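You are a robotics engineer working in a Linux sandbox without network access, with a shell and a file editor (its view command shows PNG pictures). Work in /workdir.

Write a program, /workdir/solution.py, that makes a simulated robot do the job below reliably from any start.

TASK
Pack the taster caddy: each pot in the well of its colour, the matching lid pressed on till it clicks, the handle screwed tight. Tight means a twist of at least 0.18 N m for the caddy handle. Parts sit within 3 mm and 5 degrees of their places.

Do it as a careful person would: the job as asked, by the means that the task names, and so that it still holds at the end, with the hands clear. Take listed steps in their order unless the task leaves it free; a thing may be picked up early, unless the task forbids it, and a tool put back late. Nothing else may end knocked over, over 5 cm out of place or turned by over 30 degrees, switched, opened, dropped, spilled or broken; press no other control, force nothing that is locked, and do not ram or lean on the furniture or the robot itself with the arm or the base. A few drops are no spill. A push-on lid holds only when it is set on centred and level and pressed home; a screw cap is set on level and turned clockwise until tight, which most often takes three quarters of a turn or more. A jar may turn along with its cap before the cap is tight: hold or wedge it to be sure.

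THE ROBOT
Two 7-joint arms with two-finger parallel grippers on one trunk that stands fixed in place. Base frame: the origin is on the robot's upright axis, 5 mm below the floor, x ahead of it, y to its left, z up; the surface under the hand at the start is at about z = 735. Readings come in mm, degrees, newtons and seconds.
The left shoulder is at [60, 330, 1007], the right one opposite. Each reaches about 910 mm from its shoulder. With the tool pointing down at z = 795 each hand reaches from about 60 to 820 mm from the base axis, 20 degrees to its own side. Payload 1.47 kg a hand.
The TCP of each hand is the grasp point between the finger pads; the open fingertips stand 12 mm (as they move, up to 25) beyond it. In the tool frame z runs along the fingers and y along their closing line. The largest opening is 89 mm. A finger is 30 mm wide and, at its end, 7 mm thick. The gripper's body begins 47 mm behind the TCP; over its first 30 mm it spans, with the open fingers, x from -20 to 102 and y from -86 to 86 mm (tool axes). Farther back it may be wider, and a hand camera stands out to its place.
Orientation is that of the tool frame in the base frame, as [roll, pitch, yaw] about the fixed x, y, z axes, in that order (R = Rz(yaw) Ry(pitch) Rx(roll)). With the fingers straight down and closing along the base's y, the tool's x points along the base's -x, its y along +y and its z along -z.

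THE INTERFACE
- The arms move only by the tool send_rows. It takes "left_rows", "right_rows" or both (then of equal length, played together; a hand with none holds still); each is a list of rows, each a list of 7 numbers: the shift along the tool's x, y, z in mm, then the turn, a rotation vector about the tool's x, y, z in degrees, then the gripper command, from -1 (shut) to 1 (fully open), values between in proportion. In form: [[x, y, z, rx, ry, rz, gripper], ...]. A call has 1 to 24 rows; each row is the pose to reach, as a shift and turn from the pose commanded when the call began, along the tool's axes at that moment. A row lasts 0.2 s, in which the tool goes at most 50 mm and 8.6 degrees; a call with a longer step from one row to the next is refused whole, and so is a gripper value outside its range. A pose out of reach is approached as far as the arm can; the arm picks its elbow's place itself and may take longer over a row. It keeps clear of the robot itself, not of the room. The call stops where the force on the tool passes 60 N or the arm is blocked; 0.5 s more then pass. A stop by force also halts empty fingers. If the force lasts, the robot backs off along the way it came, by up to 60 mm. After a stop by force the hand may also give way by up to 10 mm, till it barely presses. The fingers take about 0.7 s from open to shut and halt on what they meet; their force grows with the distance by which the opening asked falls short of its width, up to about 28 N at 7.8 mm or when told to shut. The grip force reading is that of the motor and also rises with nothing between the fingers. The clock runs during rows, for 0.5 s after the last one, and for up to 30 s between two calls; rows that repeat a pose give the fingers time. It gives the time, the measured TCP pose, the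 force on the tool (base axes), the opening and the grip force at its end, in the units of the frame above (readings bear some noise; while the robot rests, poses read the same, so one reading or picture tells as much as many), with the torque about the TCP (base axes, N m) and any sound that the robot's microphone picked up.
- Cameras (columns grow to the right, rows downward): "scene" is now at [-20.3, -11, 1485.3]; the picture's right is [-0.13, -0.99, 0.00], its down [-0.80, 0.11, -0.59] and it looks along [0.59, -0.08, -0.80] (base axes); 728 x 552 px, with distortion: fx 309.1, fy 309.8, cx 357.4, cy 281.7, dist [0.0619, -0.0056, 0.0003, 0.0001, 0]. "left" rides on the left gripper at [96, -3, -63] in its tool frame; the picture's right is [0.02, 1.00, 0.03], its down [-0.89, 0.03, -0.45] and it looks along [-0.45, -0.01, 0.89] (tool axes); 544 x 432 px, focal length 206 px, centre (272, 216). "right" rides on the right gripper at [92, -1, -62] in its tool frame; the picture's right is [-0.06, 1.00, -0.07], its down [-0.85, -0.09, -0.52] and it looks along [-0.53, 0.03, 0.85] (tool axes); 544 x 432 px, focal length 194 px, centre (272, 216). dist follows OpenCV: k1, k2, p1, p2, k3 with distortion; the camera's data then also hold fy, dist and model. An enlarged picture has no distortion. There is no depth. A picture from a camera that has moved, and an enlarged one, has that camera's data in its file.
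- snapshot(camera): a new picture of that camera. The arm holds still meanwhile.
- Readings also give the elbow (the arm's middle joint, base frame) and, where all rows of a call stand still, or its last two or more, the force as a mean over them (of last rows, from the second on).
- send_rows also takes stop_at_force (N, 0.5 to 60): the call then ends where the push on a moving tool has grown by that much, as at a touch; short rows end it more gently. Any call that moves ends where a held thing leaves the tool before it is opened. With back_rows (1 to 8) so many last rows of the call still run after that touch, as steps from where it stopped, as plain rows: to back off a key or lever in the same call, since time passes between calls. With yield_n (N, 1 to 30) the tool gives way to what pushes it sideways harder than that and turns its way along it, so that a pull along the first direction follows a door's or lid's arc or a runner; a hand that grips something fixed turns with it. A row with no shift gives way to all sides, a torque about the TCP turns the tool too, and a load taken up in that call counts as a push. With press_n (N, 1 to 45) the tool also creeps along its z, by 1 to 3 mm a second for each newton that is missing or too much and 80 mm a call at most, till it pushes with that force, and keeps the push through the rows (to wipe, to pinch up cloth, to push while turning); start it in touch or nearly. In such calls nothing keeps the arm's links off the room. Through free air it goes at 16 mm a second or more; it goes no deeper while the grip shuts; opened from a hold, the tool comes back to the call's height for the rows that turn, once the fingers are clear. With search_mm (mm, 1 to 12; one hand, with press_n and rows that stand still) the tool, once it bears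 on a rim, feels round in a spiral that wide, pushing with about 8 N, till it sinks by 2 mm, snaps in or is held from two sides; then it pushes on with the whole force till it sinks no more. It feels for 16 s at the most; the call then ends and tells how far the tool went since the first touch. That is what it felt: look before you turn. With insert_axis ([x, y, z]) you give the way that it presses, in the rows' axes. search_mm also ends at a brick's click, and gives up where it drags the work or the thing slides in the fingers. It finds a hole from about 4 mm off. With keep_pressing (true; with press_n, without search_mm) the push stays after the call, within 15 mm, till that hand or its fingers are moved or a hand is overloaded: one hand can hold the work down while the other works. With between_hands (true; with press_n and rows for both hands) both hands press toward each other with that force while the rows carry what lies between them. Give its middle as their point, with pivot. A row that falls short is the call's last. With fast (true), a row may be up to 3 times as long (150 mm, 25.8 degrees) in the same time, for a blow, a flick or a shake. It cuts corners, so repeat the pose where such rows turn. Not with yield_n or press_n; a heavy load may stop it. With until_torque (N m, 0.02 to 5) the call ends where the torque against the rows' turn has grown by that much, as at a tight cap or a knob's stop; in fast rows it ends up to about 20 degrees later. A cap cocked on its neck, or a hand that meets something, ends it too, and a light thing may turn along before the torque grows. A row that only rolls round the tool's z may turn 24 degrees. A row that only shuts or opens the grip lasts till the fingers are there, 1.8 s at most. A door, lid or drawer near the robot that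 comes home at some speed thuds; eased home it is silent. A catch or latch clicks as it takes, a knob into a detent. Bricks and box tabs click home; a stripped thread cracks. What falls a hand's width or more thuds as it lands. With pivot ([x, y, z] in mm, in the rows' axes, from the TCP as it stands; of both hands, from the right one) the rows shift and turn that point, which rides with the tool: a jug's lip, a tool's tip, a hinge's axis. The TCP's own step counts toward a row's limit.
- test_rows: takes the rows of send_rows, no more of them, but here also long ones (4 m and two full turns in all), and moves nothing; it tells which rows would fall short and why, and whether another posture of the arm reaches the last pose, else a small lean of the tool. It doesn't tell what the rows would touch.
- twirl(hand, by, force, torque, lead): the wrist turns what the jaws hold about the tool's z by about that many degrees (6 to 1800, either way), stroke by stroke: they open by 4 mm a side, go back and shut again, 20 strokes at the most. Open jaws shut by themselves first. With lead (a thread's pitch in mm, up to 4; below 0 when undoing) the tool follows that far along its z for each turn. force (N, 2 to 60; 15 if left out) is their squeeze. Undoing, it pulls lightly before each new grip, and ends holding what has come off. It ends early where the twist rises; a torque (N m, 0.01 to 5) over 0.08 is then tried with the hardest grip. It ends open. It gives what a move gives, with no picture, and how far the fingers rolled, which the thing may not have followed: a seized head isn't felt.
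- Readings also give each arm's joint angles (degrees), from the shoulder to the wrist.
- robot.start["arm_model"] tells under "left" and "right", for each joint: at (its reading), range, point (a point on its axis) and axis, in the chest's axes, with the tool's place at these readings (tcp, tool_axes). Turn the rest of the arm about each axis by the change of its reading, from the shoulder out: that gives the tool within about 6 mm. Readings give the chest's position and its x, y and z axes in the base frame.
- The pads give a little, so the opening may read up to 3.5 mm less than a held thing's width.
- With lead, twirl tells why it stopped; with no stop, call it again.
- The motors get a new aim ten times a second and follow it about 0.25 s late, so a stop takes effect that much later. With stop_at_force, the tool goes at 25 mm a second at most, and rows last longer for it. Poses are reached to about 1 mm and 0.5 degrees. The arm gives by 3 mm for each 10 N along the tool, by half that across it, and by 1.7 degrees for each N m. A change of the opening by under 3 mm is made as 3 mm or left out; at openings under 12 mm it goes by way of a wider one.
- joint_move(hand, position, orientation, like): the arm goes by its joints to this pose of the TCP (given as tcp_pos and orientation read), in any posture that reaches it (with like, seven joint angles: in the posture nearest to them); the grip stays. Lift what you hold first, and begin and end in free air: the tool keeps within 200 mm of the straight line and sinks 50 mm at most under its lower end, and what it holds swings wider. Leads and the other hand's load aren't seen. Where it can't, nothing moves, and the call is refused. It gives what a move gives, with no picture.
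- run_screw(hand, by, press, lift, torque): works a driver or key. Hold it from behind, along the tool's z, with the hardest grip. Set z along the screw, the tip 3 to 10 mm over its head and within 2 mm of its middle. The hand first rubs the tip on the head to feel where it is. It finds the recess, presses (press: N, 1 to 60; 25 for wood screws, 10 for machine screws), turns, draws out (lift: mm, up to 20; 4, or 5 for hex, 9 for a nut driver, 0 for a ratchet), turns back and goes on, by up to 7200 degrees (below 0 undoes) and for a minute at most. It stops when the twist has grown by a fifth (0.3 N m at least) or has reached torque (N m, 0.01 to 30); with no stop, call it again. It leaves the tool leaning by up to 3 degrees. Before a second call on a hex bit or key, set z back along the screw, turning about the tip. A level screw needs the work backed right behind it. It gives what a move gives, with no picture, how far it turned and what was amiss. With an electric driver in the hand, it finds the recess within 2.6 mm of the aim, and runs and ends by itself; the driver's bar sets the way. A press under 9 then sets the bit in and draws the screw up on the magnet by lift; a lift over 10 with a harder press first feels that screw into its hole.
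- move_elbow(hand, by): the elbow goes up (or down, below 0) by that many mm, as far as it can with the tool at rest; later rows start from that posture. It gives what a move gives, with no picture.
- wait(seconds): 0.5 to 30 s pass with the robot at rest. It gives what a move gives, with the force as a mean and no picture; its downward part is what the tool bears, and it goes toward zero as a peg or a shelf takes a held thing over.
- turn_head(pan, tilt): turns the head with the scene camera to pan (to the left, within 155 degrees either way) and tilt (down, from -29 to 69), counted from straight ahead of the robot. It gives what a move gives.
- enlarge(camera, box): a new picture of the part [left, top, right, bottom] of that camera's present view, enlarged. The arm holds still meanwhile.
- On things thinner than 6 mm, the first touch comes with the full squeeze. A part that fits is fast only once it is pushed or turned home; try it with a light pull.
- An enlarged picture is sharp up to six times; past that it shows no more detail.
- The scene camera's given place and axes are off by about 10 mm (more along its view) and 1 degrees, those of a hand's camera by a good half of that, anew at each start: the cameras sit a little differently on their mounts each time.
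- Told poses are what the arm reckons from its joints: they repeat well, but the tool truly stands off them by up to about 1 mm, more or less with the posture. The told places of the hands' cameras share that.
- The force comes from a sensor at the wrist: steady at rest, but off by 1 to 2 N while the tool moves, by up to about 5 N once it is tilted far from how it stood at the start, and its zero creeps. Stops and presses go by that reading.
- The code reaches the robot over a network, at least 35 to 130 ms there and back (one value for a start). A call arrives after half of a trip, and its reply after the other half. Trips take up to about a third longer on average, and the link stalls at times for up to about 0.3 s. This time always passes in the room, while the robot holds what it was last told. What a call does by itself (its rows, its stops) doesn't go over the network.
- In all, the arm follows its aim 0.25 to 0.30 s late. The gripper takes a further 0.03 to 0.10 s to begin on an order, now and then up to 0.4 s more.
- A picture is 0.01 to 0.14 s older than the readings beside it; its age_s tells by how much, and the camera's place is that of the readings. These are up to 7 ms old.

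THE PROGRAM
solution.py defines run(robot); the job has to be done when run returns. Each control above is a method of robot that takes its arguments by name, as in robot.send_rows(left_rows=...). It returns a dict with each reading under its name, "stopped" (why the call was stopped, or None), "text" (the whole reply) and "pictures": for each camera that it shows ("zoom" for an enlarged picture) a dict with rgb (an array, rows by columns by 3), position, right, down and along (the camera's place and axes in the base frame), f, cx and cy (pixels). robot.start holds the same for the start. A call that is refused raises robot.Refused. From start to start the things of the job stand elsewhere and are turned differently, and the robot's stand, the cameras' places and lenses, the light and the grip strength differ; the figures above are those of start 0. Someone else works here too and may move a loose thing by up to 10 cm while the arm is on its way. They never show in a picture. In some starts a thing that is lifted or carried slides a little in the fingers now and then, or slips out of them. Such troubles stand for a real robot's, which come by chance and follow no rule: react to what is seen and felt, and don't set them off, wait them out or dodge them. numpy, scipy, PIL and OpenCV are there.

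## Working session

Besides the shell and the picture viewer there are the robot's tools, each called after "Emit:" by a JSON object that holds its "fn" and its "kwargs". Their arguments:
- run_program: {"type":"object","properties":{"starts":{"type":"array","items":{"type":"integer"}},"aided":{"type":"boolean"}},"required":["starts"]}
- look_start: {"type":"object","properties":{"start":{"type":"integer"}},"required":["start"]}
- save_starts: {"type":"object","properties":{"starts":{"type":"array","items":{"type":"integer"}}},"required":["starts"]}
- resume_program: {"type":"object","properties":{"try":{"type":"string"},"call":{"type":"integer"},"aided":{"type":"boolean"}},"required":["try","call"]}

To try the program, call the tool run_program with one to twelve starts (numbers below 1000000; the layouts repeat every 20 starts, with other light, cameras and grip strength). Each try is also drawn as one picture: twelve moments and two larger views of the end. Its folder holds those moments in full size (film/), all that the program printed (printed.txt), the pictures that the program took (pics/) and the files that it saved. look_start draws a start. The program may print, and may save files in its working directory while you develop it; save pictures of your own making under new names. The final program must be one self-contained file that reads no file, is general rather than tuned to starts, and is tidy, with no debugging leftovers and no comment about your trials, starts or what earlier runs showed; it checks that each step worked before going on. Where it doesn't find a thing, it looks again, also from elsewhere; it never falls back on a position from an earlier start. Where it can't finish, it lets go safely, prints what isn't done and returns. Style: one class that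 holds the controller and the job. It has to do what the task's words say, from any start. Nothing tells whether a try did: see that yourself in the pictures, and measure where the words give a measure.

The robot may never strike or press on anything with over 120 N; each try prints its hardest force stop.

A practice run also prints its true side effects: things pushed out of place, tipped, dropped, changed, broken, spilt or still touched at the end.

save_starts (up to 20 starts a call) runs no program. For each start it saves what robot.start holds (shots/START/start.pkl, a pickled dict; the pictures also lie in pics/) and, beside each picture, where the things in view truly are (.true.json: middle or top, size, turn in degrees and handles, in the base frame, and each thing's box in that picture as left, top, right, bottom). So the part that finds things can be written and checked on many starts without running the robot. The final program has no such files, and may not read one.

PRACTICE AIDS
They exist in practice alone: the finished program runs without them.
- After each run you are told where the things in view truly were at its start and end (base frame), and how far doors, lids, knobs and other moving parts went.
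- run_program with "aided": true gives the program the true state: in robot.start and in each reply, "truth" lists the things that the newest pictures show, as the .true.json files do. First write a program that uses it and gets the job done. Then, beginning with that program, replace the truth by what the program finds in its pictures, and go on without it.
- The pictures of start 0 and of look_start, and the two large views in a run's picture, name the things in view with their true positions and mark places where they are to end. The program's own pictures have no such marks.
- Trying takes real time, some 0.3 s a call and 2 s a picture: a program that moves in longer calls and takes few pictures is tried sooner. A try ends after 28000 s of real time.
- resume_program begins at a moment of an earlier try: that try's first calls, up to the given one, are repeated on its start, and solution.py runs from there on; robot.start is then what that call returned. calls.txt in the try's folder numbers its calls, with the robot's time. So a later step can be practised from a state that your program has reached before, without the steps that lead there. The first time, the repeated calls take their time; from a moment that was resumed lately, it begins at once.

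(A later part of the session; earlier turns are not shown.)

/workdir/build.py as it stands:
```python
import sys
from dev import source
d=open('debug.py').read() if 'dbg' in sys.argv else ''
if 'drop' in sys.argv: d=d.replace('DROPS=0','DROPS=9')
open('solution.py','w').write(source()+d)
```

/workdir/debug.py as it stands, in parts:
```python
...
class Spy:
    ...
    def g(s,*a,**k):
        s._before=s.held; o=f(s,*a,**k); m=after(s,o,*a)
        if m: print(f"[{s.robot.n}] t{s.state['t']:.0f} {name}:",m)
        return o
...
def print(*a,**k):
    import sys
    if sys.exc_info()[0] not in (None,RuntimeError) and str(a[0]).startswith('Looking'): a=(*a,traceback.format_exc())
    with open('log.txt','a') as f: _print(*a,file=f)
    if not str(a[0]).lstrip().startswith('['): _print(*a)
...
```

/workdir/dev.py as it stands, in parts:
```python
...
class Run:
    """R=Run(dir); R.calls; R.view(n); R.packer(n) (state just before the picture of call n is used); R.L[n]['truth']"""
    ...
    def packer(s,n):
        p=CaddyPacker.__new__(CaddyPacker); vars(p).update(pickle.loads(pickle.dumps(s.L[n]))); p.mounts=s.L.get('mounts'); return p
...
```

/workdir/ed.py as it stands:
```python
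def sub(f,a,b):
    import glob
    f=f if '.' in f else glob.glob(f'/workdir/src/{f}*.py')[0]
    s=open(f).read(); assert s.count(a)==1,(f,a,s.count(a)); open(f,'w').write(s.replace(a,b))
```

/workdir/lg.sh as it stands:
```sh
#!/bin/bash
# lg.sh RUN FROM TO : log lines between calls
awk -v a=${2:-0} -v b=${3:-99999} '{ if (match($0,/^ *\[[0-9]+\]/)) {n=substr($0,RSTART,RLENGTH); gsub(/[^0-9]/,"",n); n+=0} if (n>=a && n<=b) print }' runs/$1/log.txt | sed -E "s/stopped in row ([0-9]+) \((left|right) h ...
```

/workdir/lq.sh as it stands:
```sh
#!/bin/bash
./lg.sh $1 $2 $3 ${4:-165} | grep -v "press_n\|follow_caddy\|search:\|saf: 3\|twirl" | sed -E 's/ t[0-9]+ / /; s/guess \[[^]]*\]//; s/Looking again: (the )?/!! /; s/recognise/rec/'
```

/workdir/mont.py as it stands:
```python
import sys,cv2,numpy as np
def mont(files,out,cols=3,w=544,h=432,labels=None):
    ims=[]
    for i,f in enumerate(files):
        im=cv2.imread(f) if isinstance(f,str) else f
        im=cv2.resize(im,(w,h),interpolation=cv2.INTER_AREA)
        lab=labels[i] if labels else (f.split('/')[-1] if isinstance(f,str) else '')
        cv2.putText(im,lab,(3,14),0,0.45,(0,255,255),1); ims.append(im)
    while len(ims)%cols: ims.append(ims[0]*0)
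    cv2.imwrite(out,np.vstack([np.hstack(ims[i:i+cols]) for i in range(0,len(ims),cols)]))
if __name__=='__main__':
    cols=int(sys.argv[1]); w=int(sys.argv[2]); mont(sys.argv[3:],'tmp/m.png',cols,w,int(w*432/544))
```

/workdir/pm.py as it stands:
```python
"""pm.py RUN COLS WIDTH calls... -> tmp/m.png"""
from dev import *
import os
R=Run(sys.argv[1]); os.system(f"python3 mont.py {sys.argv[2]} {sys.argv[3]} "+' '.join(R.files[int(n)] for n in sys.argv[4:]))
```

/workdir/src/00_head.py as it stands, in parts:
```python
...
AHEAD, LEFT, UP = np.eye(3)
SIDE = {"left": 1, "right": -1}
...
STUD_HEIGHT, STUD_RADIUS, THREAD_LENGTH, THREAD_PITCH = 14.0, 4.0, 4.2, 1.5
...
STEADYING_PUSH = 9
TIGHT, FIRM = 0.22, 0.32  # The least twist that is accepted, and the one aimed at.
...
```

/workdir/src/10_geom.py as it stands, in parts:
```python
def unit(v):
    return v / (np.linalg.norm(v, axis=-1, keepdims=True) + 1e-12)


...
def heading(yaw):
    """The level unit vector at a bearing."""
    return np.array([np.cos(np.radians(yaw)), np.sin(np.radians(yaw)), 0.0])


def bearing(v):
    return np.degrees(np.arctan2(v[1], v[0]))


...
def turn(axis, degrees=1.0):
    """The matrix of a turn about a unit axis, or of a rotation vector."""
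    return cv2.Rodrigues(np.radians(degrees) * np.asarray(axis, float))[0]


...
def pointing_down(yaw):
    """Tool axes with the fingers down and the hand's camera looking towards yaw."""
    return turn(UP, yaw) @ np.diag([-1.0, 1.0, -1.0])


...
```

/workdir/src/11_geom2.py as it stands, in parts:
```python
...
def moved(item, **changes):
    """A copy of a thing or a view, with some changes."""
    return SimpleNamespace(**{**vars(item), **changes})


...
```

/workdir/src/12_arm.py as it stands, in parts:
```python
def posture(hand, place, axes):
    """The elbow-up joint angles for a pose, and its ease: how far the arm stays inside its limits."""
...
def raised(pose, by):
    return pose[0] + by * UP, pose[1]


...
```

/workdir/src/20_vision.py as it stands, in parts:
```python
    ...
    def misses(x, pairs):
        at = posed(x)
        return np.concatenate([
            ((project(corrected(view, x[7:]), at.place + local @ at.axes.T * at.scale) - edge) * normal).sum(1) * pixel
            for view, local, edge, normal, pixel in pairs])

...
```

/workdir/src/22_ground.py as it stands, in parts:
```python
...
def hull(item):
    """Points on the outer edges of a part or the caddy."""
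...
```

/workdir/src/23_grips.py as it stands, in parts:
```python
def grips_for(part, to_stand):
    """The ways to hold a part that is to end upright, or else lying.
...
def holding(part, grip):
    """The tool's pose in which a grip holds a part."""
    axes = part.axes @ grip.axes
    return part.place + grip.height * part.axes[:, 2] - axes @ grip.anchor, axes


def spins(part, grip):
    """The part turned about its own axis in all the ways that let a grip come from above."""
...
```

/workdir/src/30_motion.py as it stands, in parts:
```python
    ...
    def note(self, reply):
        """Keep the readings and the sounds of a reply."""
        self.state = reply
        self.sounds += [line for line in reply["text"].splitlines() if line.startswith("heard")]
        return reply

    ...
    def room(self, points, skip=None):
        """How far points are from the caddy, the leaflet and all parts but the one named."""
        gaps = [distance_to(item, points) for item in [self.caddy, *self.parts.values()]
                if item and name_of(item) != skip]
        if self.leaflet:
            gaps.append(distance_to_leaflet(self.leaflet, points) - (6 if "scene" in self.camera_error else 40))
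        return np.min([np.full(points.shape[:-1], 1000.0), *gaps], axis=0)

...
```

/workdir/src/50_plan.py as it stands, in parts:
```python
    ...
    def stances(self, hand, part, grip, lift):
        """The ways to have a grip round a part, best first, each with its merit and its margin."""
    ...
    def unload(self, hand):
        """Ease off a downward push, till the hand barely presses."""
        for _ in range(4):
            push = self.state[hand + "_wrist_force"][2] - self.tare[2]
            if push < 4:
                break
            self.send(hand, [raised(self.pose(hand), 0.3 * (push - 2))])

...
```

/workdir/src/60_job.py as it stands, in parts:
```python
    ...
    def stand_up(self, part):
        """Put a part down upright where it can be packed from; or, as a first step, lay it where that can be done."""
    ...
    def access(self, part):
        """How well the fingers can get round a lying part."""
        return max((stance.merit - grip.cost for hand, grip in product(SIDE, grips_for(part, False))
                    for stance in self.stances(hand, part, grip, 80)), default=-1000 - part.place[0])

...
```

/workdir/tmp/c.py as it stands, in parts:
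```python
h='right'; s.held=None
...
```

```bash
cd /workdir && python3 - <<'E'
from ed import sub
sub('60',"""        for _ in range(5):
            if self.note(self.robot.twirl(hand=hand, by=720, force=25, lead=THREAD_PITCH, torque=0.12))["stopped"]:
                break
        self.opening[hand] = self.state[hand + "_width"]
        twist = self.tighten(hand)
        self.unload(hand)
        self.set_opening""","""        for snug in SNUG_TWISTS:
            self.spin_on(hand, snug)
            twist = self.tighten(hand)
            if twist >= TIGHT:
                break
        self.set_opening""")
sub('60',"""    def tighten(self, hand):
""","""    def spin_on(self, hand, twist):
        \"\"\"Run the handle down its thread until it meets a twist that is too light to turn the caddy.\"\"\"
        for _ in range(5):
            if self.note(self.robot.twirl(hand=hand, by=720, force=25, lead=THREAD_PITCH, torque=twist))["stopped"]:
                break
        self.opening[hand] = self.state[hand + "_width"]

    def tighten(self, hand):
""")
sub('60',"""        return max(twists)
""","""        self.unload(hand)
        return max(twists)
""")
sub('60',"len(twists) < 33","len(twists) < 41")
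sub('00',"""STEADYING_PUSH = 9
""","""SNUG_TWISTS, STEADYING_PUSH = (0.08, 0.12), 9
""")
E
python3 build.py dbg; ./lq.sh 035_start2041 330 584 | cut -c1-170; grep -h "calibrate" runs/035*/log.txt | sed -E 's/.*calibrate: //; s/caddy \[[^]]*\] tilt 0.0//; s/ +/ /g'
```

```text
[334] rec: 2 handle [745.5 -83.9 759.9] tilt 83.2 sc 0.49 r 0.80 ERR [-0.5 -0.9 -0.1] T83
[341] roll_clear: handle [-0.7 0.7 0. ]
[347] rec: 2 handle [729. -56. 760.2] tilt 83.3 sc 0.52 r 0.91 ERR [-0. -1. 0.2] T83
[354] roll_clear: handle [-0.7 0.7 0. ]
[357] rec: 1 handle [730.8 -41.7 760.2] tilt 83.0 sc 0.53 r 0.92 ERR [-0.2 0.3 -0.8] T83
[360] rec: 2 handle [731. -42. 760.8] tilt 82.9 sc 0.55 r 1.00 ERR [-0. 0. -0.2] T83
!! fingers cant get at the handle.
[370] rec: 2 handle [731. -42.2 760.9] tilt 83.0 sc 0.51 r 0.84 ERR [-0. -0.2 -0.1] T83
[378] roll_clear: handle [-0.7 0.7 0. ]
[384] rec: 2 handle [727.4 -38.9 760.1] tilt 83.1 sc 0.49 r 0.80 ERR [ 0.4 -0.9 0.1] T83
[391] roll_clear: handle [-0.7 0.7 0. ]
[397] rec: 2 handle [720.8 -29.6 755.8] tilt 88.4 sc 0.45 r 0.78 ERR [-0.2 -0.6 -0.2] T89
[406] roll_clear: handle [-0.6 0.8 0. ]
[412] rec: 2 handle [716.8 -31.2 754.9] tilt 88.6 sc 0.44 r 0.83 ERR [-0.2 -0.2 -0.1] T89
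[419] roll_clear: handle [ 0.4 -0.9 -0. ]
[425] rec: 2 handle [718.7 -32.2 755.2] tilt 88.3 sc 0.50 r 0.87 ERR [-0.3 -1.2 0.2] T89
[432] roll_clear: handle [ 0.4 -0.9 -0. ]
[438] rec: 2 handle [720.8 -32.8 754.7] tilt 88.5 sc 0.51 r 0.87 ERR [-0.2 -0.8 -0.3] T89
[445] roll_clear: handle [ 0.3 -1. -0. ]
[451] rec: 2 handle [722.5 -35. 755.3] tilt 88.4 sc 0.49 r 0.84 ERR [-0.5 0. 0.3] T89
[458] roll_clear: handle [ 0.2 -1. -0. ]
[464] rec: 2 handle [725.3 -40.4 756. ] tilt 88.2 sc 0.50 r 0.83 ERR [-0.7 -0.4 0. ] T89
[471] roll_clear: handle [ 0.2 -1. -0. ]
[477] rec: 2 handle [730.8 -70.8 755.2] tilt 88.6 sc 0.48 r 0.84 ERR [-0.2 -0.8 0.2] T89
[484] roll_clear: handle [ 0. -1. -0.]
[487] rec: 1 handle [ 733. -104.4 755.3] tilt 88.4 sc 0.47 r 0.82 ERR [ 0. -0.4 0.3] T89
[491] rec: 2 handle [ 733.2 -104.3 755.3] tilt 89.4 sc 0.48 r 0.93 ERR [ 0.2 -0.3 0.3] T89
[495] pick_up: handle right tilt -90 h 4.1 open 35 merit 22.4 margin 8.1 ease 4,38 w 18.8/19.3
[500] check_hold: handle [ 670.2 -155.3 784.7] tilt 88.1 sc 0.61 r 0.93 ERR [ 0.2 -0.3 -0.3] T88 d [ 0.2 -0.1 0.2] [ 0. -0.9 0.2]
[510] rec: 1 handle [ 670.7 -154.8 764. ] tilt 89.8 sc 0.53 r 0.91 ERR [-0.3 0.2 -0. ] T89
[516] rec: 2 handle [ 670.4 -154.9 763.1] tilt 88.9 sc 0.51 r 0.86 ERR [-0.6 0.1 -0.9] T89
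[520] pick_up: handle right tilt -40 h -12.2 open 47 merit 20.2 margin 2.1 ease 39,28 w 18.8/19.3
[525] check_hold: handle [ 669.5 -156. 822.1] tilt 0.2 sc 0.43 r 0.86 ERR [-0.5 -0. 0.1] T0 d [ 0.1 -0.2 0. ] [ 0. 0. -0.]
[535] rec: 1 handle [ 669.4 -156.1 801. ] tilt 0.0 sc 0.65 r 1.13 ERR [-0.6 -0.1 -1. ] T0
[539] rec: 2 handle [ 669.6 -156.1 801.2] tilt 0.0 sc 0.63 r 1.07 ERR [-0.4 -0.1 -0.8] T0
[544] pick_up: handle right tilt 0 h 40.7 open 62 merit 26.0 margin 35.3 ease 45,16 w 34.0/34.2
[549] check_hold: handle [629.6 45. 876.4] tilt 0.4 sc 0.52 r 1.07 ERR [-0.4 0. -0.6] T0 d [-0. -0.2 -0. ] [-0. -0. -0.]
[554] check_hold: handle [626.7 51.4 839.6] tilt 0.4 sc 0.51 r 1.07 ERR [-0.3 0.4 -0.4] T1 d [-0.3 -0. -0. ] [-0. -0. -0.]
[572] tighten: 0.39
[582] touch_top: handle -0.1
The caddy is packed.
cpu 118
left sc 0.85 r 0.00 ERR [ 0.9 0. -0.2] T0 s 1.029/1.024 [-0.4 -0.6 -3.5 0.2 0.5 -0.2]
right sc 0.85 r 0.00 ERR [ 0.9 0. -0.2] T0 s 1.029/1.024 [-3.4 -1.3 -5.4 0.3 -0.1 -0.3]
left sc 0.83 r 0.00 ERR [0.2 0.5 0. ] T0 s 1.000/1.000 [ 1.6 1.3 -10. -0.1 0.5 -0.1]
right sc 0.83 r 0.00 ERR [0.2 0.5 0. ] T0 s 1.000/1.000 [ 4.1 2.6 -9.7 0.4 -0.1 0. ]
left sc 0.81 r 0.00 ERR [ 0.7 0.9 -0.3] T0 s 1.018/1.018 [-1.2 4. 1.7 0.1 -0.1 -0.5]
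right sc 0.81 r 0.00 ERR [ 0.7 0.9 -0.3] T0 s 1.018/1.018 [ 1.1 -1.3 -6.5 -0.5 -0.2 -0.2]
left sc 0.86 r 0.00 ERR [0.1 0.5 0.7] T0 s 0.954/0.953 [ 1.9 -3.6 -1. 0.2 -0.9 -0.6]
right sc 0.86 r 0.00 ERR [0.1 0.5 0.7] T0 s 0.954/0.953 [-6.8 -6.7 0.4 0.1 0.4 0.1]
left sc 0.84 r 0.00 ERR [-0.8 -0.2 0.3] T0 s 1.024/1.024 [3. 3. 0.9 0.3 0. 0.3]
right sc 0.84 r 0.00 ERR [-0.8 -0.2 0.3] T0 s 1.024/1.024 [ 4.3 9. 0.5 0.1 0.1 -0.1]
left sc 0.80 r 0.00 ERR [-0.9 0.5 0.4] T0 s 0.924/0.924 [ 6.1 -1.8 8.1 0.1 0.5 -0.1]
right sc 0.80 r 0.00 ERR [-0.9 0.5 0.4] T0 s 0.924/0.924 [-4.8 1.8 -6.7 -0.5 1. 0.4]
right sc 0.86 r 0.00 ERR [0.3 0.8 0.6] T0 s 0.933/0.929 [-2.1 -2.9 -9. 0.2 -0.2 -0.3]
left sc 0.86 r 0.00 ERR [0.3 0.8 0.6] T0 s 0.933/0.929 [-0.4 -0.1 -0. -0.6 -0.6 -0. ]
left sc 0.79 r 0.00 ERR [-0.9 -0.1 -0.3] T0 s 0.987/0.988 [ 0.9 -0.8 5.7 -0.7 -0.2 -0.4]
right sc 0.79 r 0.00 ERR [-0.9 -0.1 -0.3] T0 s 0.987/0.988 [-0.9 2.6 6.5 0.1 0.6 -0.2]
right sc 0.86 r 0.00 ERR [ 0.1 -0.3 -0.2] T0 s 1.080/1.082 [-1.1 -0.8 -1.4 -0.2 -0.2 -0.3]
left sc 0.86 r 0.00 ERR [ 0.1 -0.3 -0.2] T0 s 1.080/1.082 [ 4.7 -2.3 5.7 0.3 0.1 -0.1]
right sc 0.85 r 0.00 ERR [0.2 0.8 0.4] T0 s 1.072/1.071 [ 5. -0.8 -5.9 -0.8 0.4 -0.3]
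left sc 0.85 r 0.00 ERR [0.2 0.8 0.4] T0 s 1.072/1.071 [ 0.6 -3.3 5.9 0.5 -0.4 -0.5]
```

```bash
cd /workdir && ./lq.sh 035_start2041 315 334; ./lg.sh 035_start2041 334 354 150; python3 - <<'E'
from dev import *
R=Run('035_start2041'); print([n for n in R.calls if 315<n<362])
E
```

```text
[315] roll_clear: handle [-0.7 0.7 0. ]
[321] rec: 2 handle [755. -96. 760.1] tilt 83.0 sc 0.49 r 0.80 ERR [-0. -1. 0.1] T83
[328] roll_clear: handle [-0.7 0.7 0. ]
[334] rec: 2 handle [745.5 -83.9 759.9] tilt 83.2 sc 0.49 r 0.80 ERR [-0.5 -0.9 -0.1] T83
[334] t551 recognise: 2 handle [745.5 -83.9 759.9] tilt 83.2 sc 0.49 r 0.80 ERR [-0.5 -0.9 -0.1] T83
 [337] {saf: 3.0} p[723.6, -103.7, 807.3] F[-0.1, -0.3, -0.1] T[0.03, -0.03, 0.02] w14.0 q7 63.3 TOUCH 13
 [338] {press_n: 5} p[697.8, -78.2, 806.1] F[-1.0, 0.3, 4.7] T[-0.03, -0.06, 0.03] w14.0 q7 66.0 
[341] t568 roll_clear: handle [-0.7 0.7 0. ]
[347] t579 recognise: 2 handle [729. -56. 760.2] tilt 83.3 sc 0.52 r 0.91 ERR [-0. -1. 0.2] T83
 [350] {saf: 3.0} p[712.3, -80.2, 807.2] F[-0.4, -0.3, 0.7] T[0.05, -0.07, 0.03] w14.0 q7 65.3 TOUCH 13
 [351] {press_n: 5} p[688.2, -56.3, 805.6] F[-0.9, -1.2, 5.1] T[-0.07, -0.04, 0.02] w14.4 q7 68.1 
[354] t596 roll_clear: handle [-0.7 0.7 0. ]
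[318, 321, 331, 334, 344, 347, 357, 360]
```

```bash
cd /workdir && ./lq.sh 035_start2041 290 314; python3 pm.py 035_start2041 2 480 305 308 347 409; python3 - <<'E'
from dev import *
R=Run('035_start2041')
for n in (305,318,331,344):
    p=R.packer(n); h=p.parts['handle']; print(n,h.place,h.axes[:,2])
    side=unit(np.cross(h.axes[:,2],UP)); print(' side',side,[round(p.access(moved(h,place=h.place+by*side)),1) for by in (-48,-24,0,24,48,72)])
    for hand in SIDE:
        print(' ',hand,[(round(g.height),round(posture(hand,*holding(sp,g))[1]),round(posture(hand,*raised(holding(sp,g),80))[1])) for g in grips_for(h,False)[::4] for sp in spins(h,g)])
E
```

```text
[296] touch_top: red lid 0.1
[308] rec: 2 handle [ 768.5 -115.4 760.4] tilt 83.1 sc 0.53 r 0.88 ERR [ 0.5 -0.4 -0.6] T83
305 [ 768.5  -115.24  760.66] [-0.74 -0.66  0.12]
 side [-0.66  0.75  0.  ] [np.float64(-1800.3), np.float64(-1784.4), np.float64(-1768.5), np.float64(-1752.6), np.float64(-1736.7), np.float64(5.2)]
  left [(4, -129, -135), (-10, -133, -139), (-24, -138, -143), (41, -118, -124), (-43, -144, -149), (4, -129, -135), (-10, -133, -139), (-24, -138, -143), (41, -118, -124), (-43, -144, -149)]
  right [(4, -50, -58), (-10, -63, -70), (-24, -76, -83), (41, -17, -25), (-43, -93, -99), (4, -50, -58), (-10, -63, -70), (-24, -76, -83), (41, -17, -25), (-43, -93, -99)]
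318 [ 757.18 -102.7   760.4 ] [-0.74 -0.66  0.12]
 side [-0.66  0.75  0.  ] [np.float64(-1788.9), np.float64(-1773.1), np.float64(-1757.2), np.float64(-1741.3), np.float64(5.4), np.float64(-2.5)]
  left [(4, -112, -118), (-10, -117, -123), (-24, -122, -127), (41, -101, -108), (-43, -128, -133), (4, -112, -118), (-10, -117, -123), (-24, -122, -127), (41, -101, -108), (-43, -128, -133)]
  right [(4, -42, -50), (-10, -55, -62), (-24, -68, -75), (41, -9, -17), (-43, -85, -92), (4, -42, -50), (-10, -55, -62), (-24, -68, -75), (41, -9, -17), (-43, -85, -92)]
331 [743.74 -83.24 760.08] [-0.7  -0.71  0.12]
 side [-0.71  0.7   0.  ] [np.float64(-1777.9), np.float64(-1760.8), np.float64(-1743.7), np.float64(5.5), np.float64(1.2), np.float64(-66.2)]
  left [(4, -89, -95), (-10, -93, -99), (-24, -97, -103), (41, -80, -87), (-43, -103, -108), (4, -89, -95), (-10, -93, -99), (-24, -97, -103), (41, -80, -87), (-43, -103, -108)]
  right [(4, -36, -43), (-10, -49, -56), (-24, -62, -68), (41, -3, -11), (-43, -78, -84), (4, -36, -43), (-10, -49, -56), (-24, -62, -68), (41, -3, -11), (-43, -78, -84)]
344 [733.39 -71.93 759.88] [-0.7  -0.71  0.12]
 side [-0.71  0.7   0.  ] [np.float64(-1767.5), np.float64(-1750.4), np.float64(-1733.4), np.float64(4.9), np.float64(-21.1), np.float64(-84.4)]
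  left [(4, -74, -81), (-10, -78, -84), (-24, -83, -88), (41, -65, -72), (-43, -88, -94), (4, -74, -81), (-10, -78, -84), (-24, -83, -88), (41, -65, -72), (-43, -88, -94)]
  right [(4, -30, -37), (-10, -43, -50), (-24, -56, -62), (41, 3, -5), (-43, -72, -79), (4, -30, -37), (-10, -43, -50), (-24, -56, -62), (41, 3, -5), (-43, -72, -79)]
```

View /workdir/tmp/m.png

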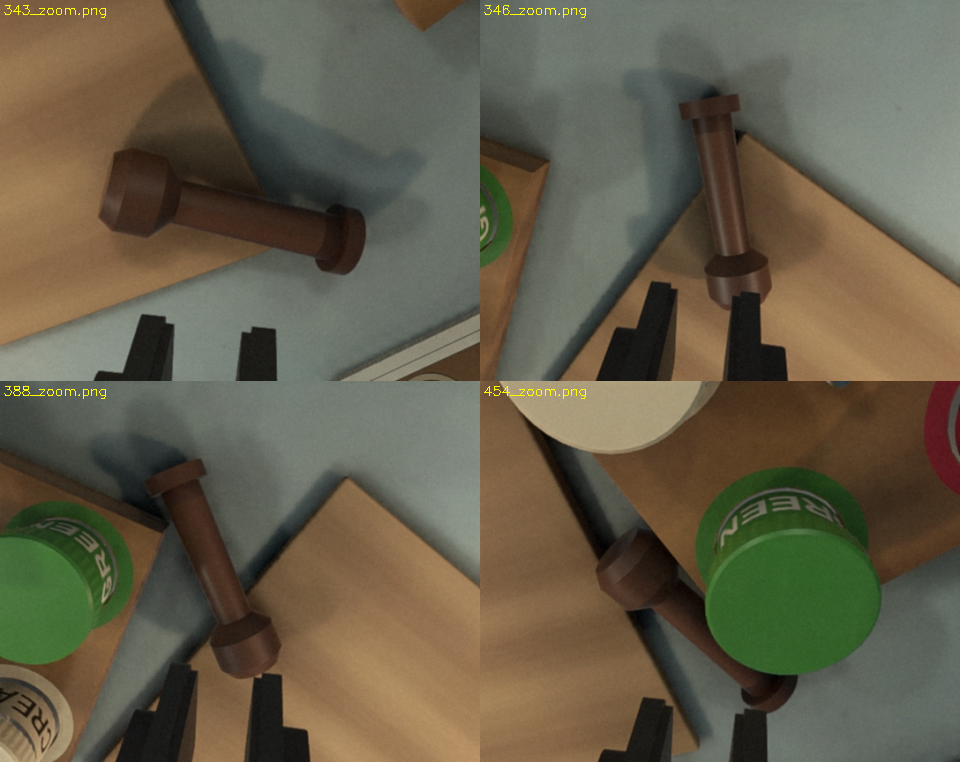

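```bash
cd /workdir; python3 - <<'E'
from dev import *
R=Run('035_start2041')
p=R.packer(305); h=p.parts['handle']
for hand in SIDE:
  for tilt in (-125,-110,-90,-70,-55,-40,40,55,70,90,110):
    g=moved(grips_for(h,False)[2],axes=pointing_down(0)@turn(LEFT,tilt))
    sp=spins(h,g)[0]; q,e=posture(hand,*holding(sp,g)); st=p.stances(hand,h,g,80)
    if e>-60: print(hand,tilt,q.round(),round(e),[(round(s.margin,1),round(s.merit,1),round(s.ease)) for s in st])
g=grips_for(h,True)[0]
for hand in SIDE: print([(round(s.margin,1),round(s.merit,1),round(s.ease)) for s in p.stances(hand,h,g,80)])
E
```

```text
right -90 [ 18.  77.   0.  23.  -3.  86. -23.] -51 []
right -70 [ 15.  58.   0.  64.   8.  47. -31.] 32 [(np.float64(17.8), np.float64(14.5), 30)]
right -55 [ 15.  50.   0.  83.  30.  24. -52.] 10 [(np.float64(9.1), np.float64(12.6), 10)]
right 55 [ 15.  50.   0.  83.  30.  24. 128.] 10 [(np.float64(9.1), np.float64(12.6), 10)]
right 70 [ 15.  58.   0.  64.   8.  47. 149.] 17 [(np.float64(17.8), np.float64(13.4), 17)]
right 90 [ 18.  77.   0.  23.  -3.  86. 157.] -51 []
[]
[]
```

```bash
cd /workdir && cat > t_reach.py <<'E'
from dev import *
rng=np.random.default_rng(1); bad=0; ts=[]; N=0
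for d in sorted(glob.glob('runs/035*')+glob.glob('runs/032*')):
    R=Run(d); n=min(n for n in R.calls if len(R.L[n]['packed'])==8); p=R.packer(n); h0=p.parts['handle']
    for k in range(int(sys.argv[1])):
        while 1:
            h=moved(h0,place=h0.place+(k>0)*rng.uniform(30,100)*heading(rng.uniform(0,360)),axes=turn(UP,(k>0)*rng.uniform(0,360))@h0.axes)
            if k==0 or p.room(hull(h),'handle').min()>8: break
        p.parts['handle']=h; p.laid=set(); p.misses.clear(); out=[]
        p.shift=lambda part,plan: out.append(plan); p.roll_clear=lambda *a: out.append('roll')
        t=time.time(); p.stand_up(h); ts.append(time.time()-t); o=out[0]; N+=1
        if o in (None,'roll') or o.margin<0.5: bad+=1; print(d[5:],k,h.place.round(),round(bearing(h.axes[:,2])),o if o in(None,'roll') else f'margin {o.margin:.1f}',flush=True)
print(bad,'of',N,'time',np.mean(ts),max(ts))
E
timeout 280 python3 t_reach.py 4 > tmp/a.txt &
sleep 3; cd /workdir; python3 - <<'E'
from ed import sub
sub('23',"""[(tilt, 0, back, up * s, abs(up - 4) / 6 + 5 - back / 2)
                           for tilt in (-90, 90) for up in (4, -10, -24, 40, -42) for back in (10, 5)]}""",
"""[(side * tilt, 0, back, up * s, abs(tilt - 90) / 12 + abs(up - 4) / 6 + 5 - back / 2)
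                           for up in (4, -10, -24, 40, -42) for side in (-1, 1)
                           for tilt, back in ((90, 10), (90, 5), (72, 5), (108, 5), (55, 3), (125, 3))]}""")
sub('00',"132], rolls=[0],","132], rolls=[0, 15, -15],")
E
timeout 550 python3 t_reach.py 4 > tmp/b.txt; wait; cat tmp/a.txt; echo; cat tmp/b.txt
```

```text
035_start10217 0 [599.  89. 759.] 15 roll
035_start2041 0 [ 769. -115.  761.] -138 roll
035_start2041 1 [832. -52. 761.] 126 roll
3 of 64 time 0.8078019134700298 2.0389342308044434

035_start10217 0 [599.  89. 759.] 15 roll
1 of 64 time 1.728330124169588 13.432175874710083
```

```bash
cd /workdir; python3 build.py && python3 lint.py | grep -v "no doc"; python3 build.py dbg drop; python3 -c "import solution"
```

```text
unused method __init__
unused fn run
1792 lines
```

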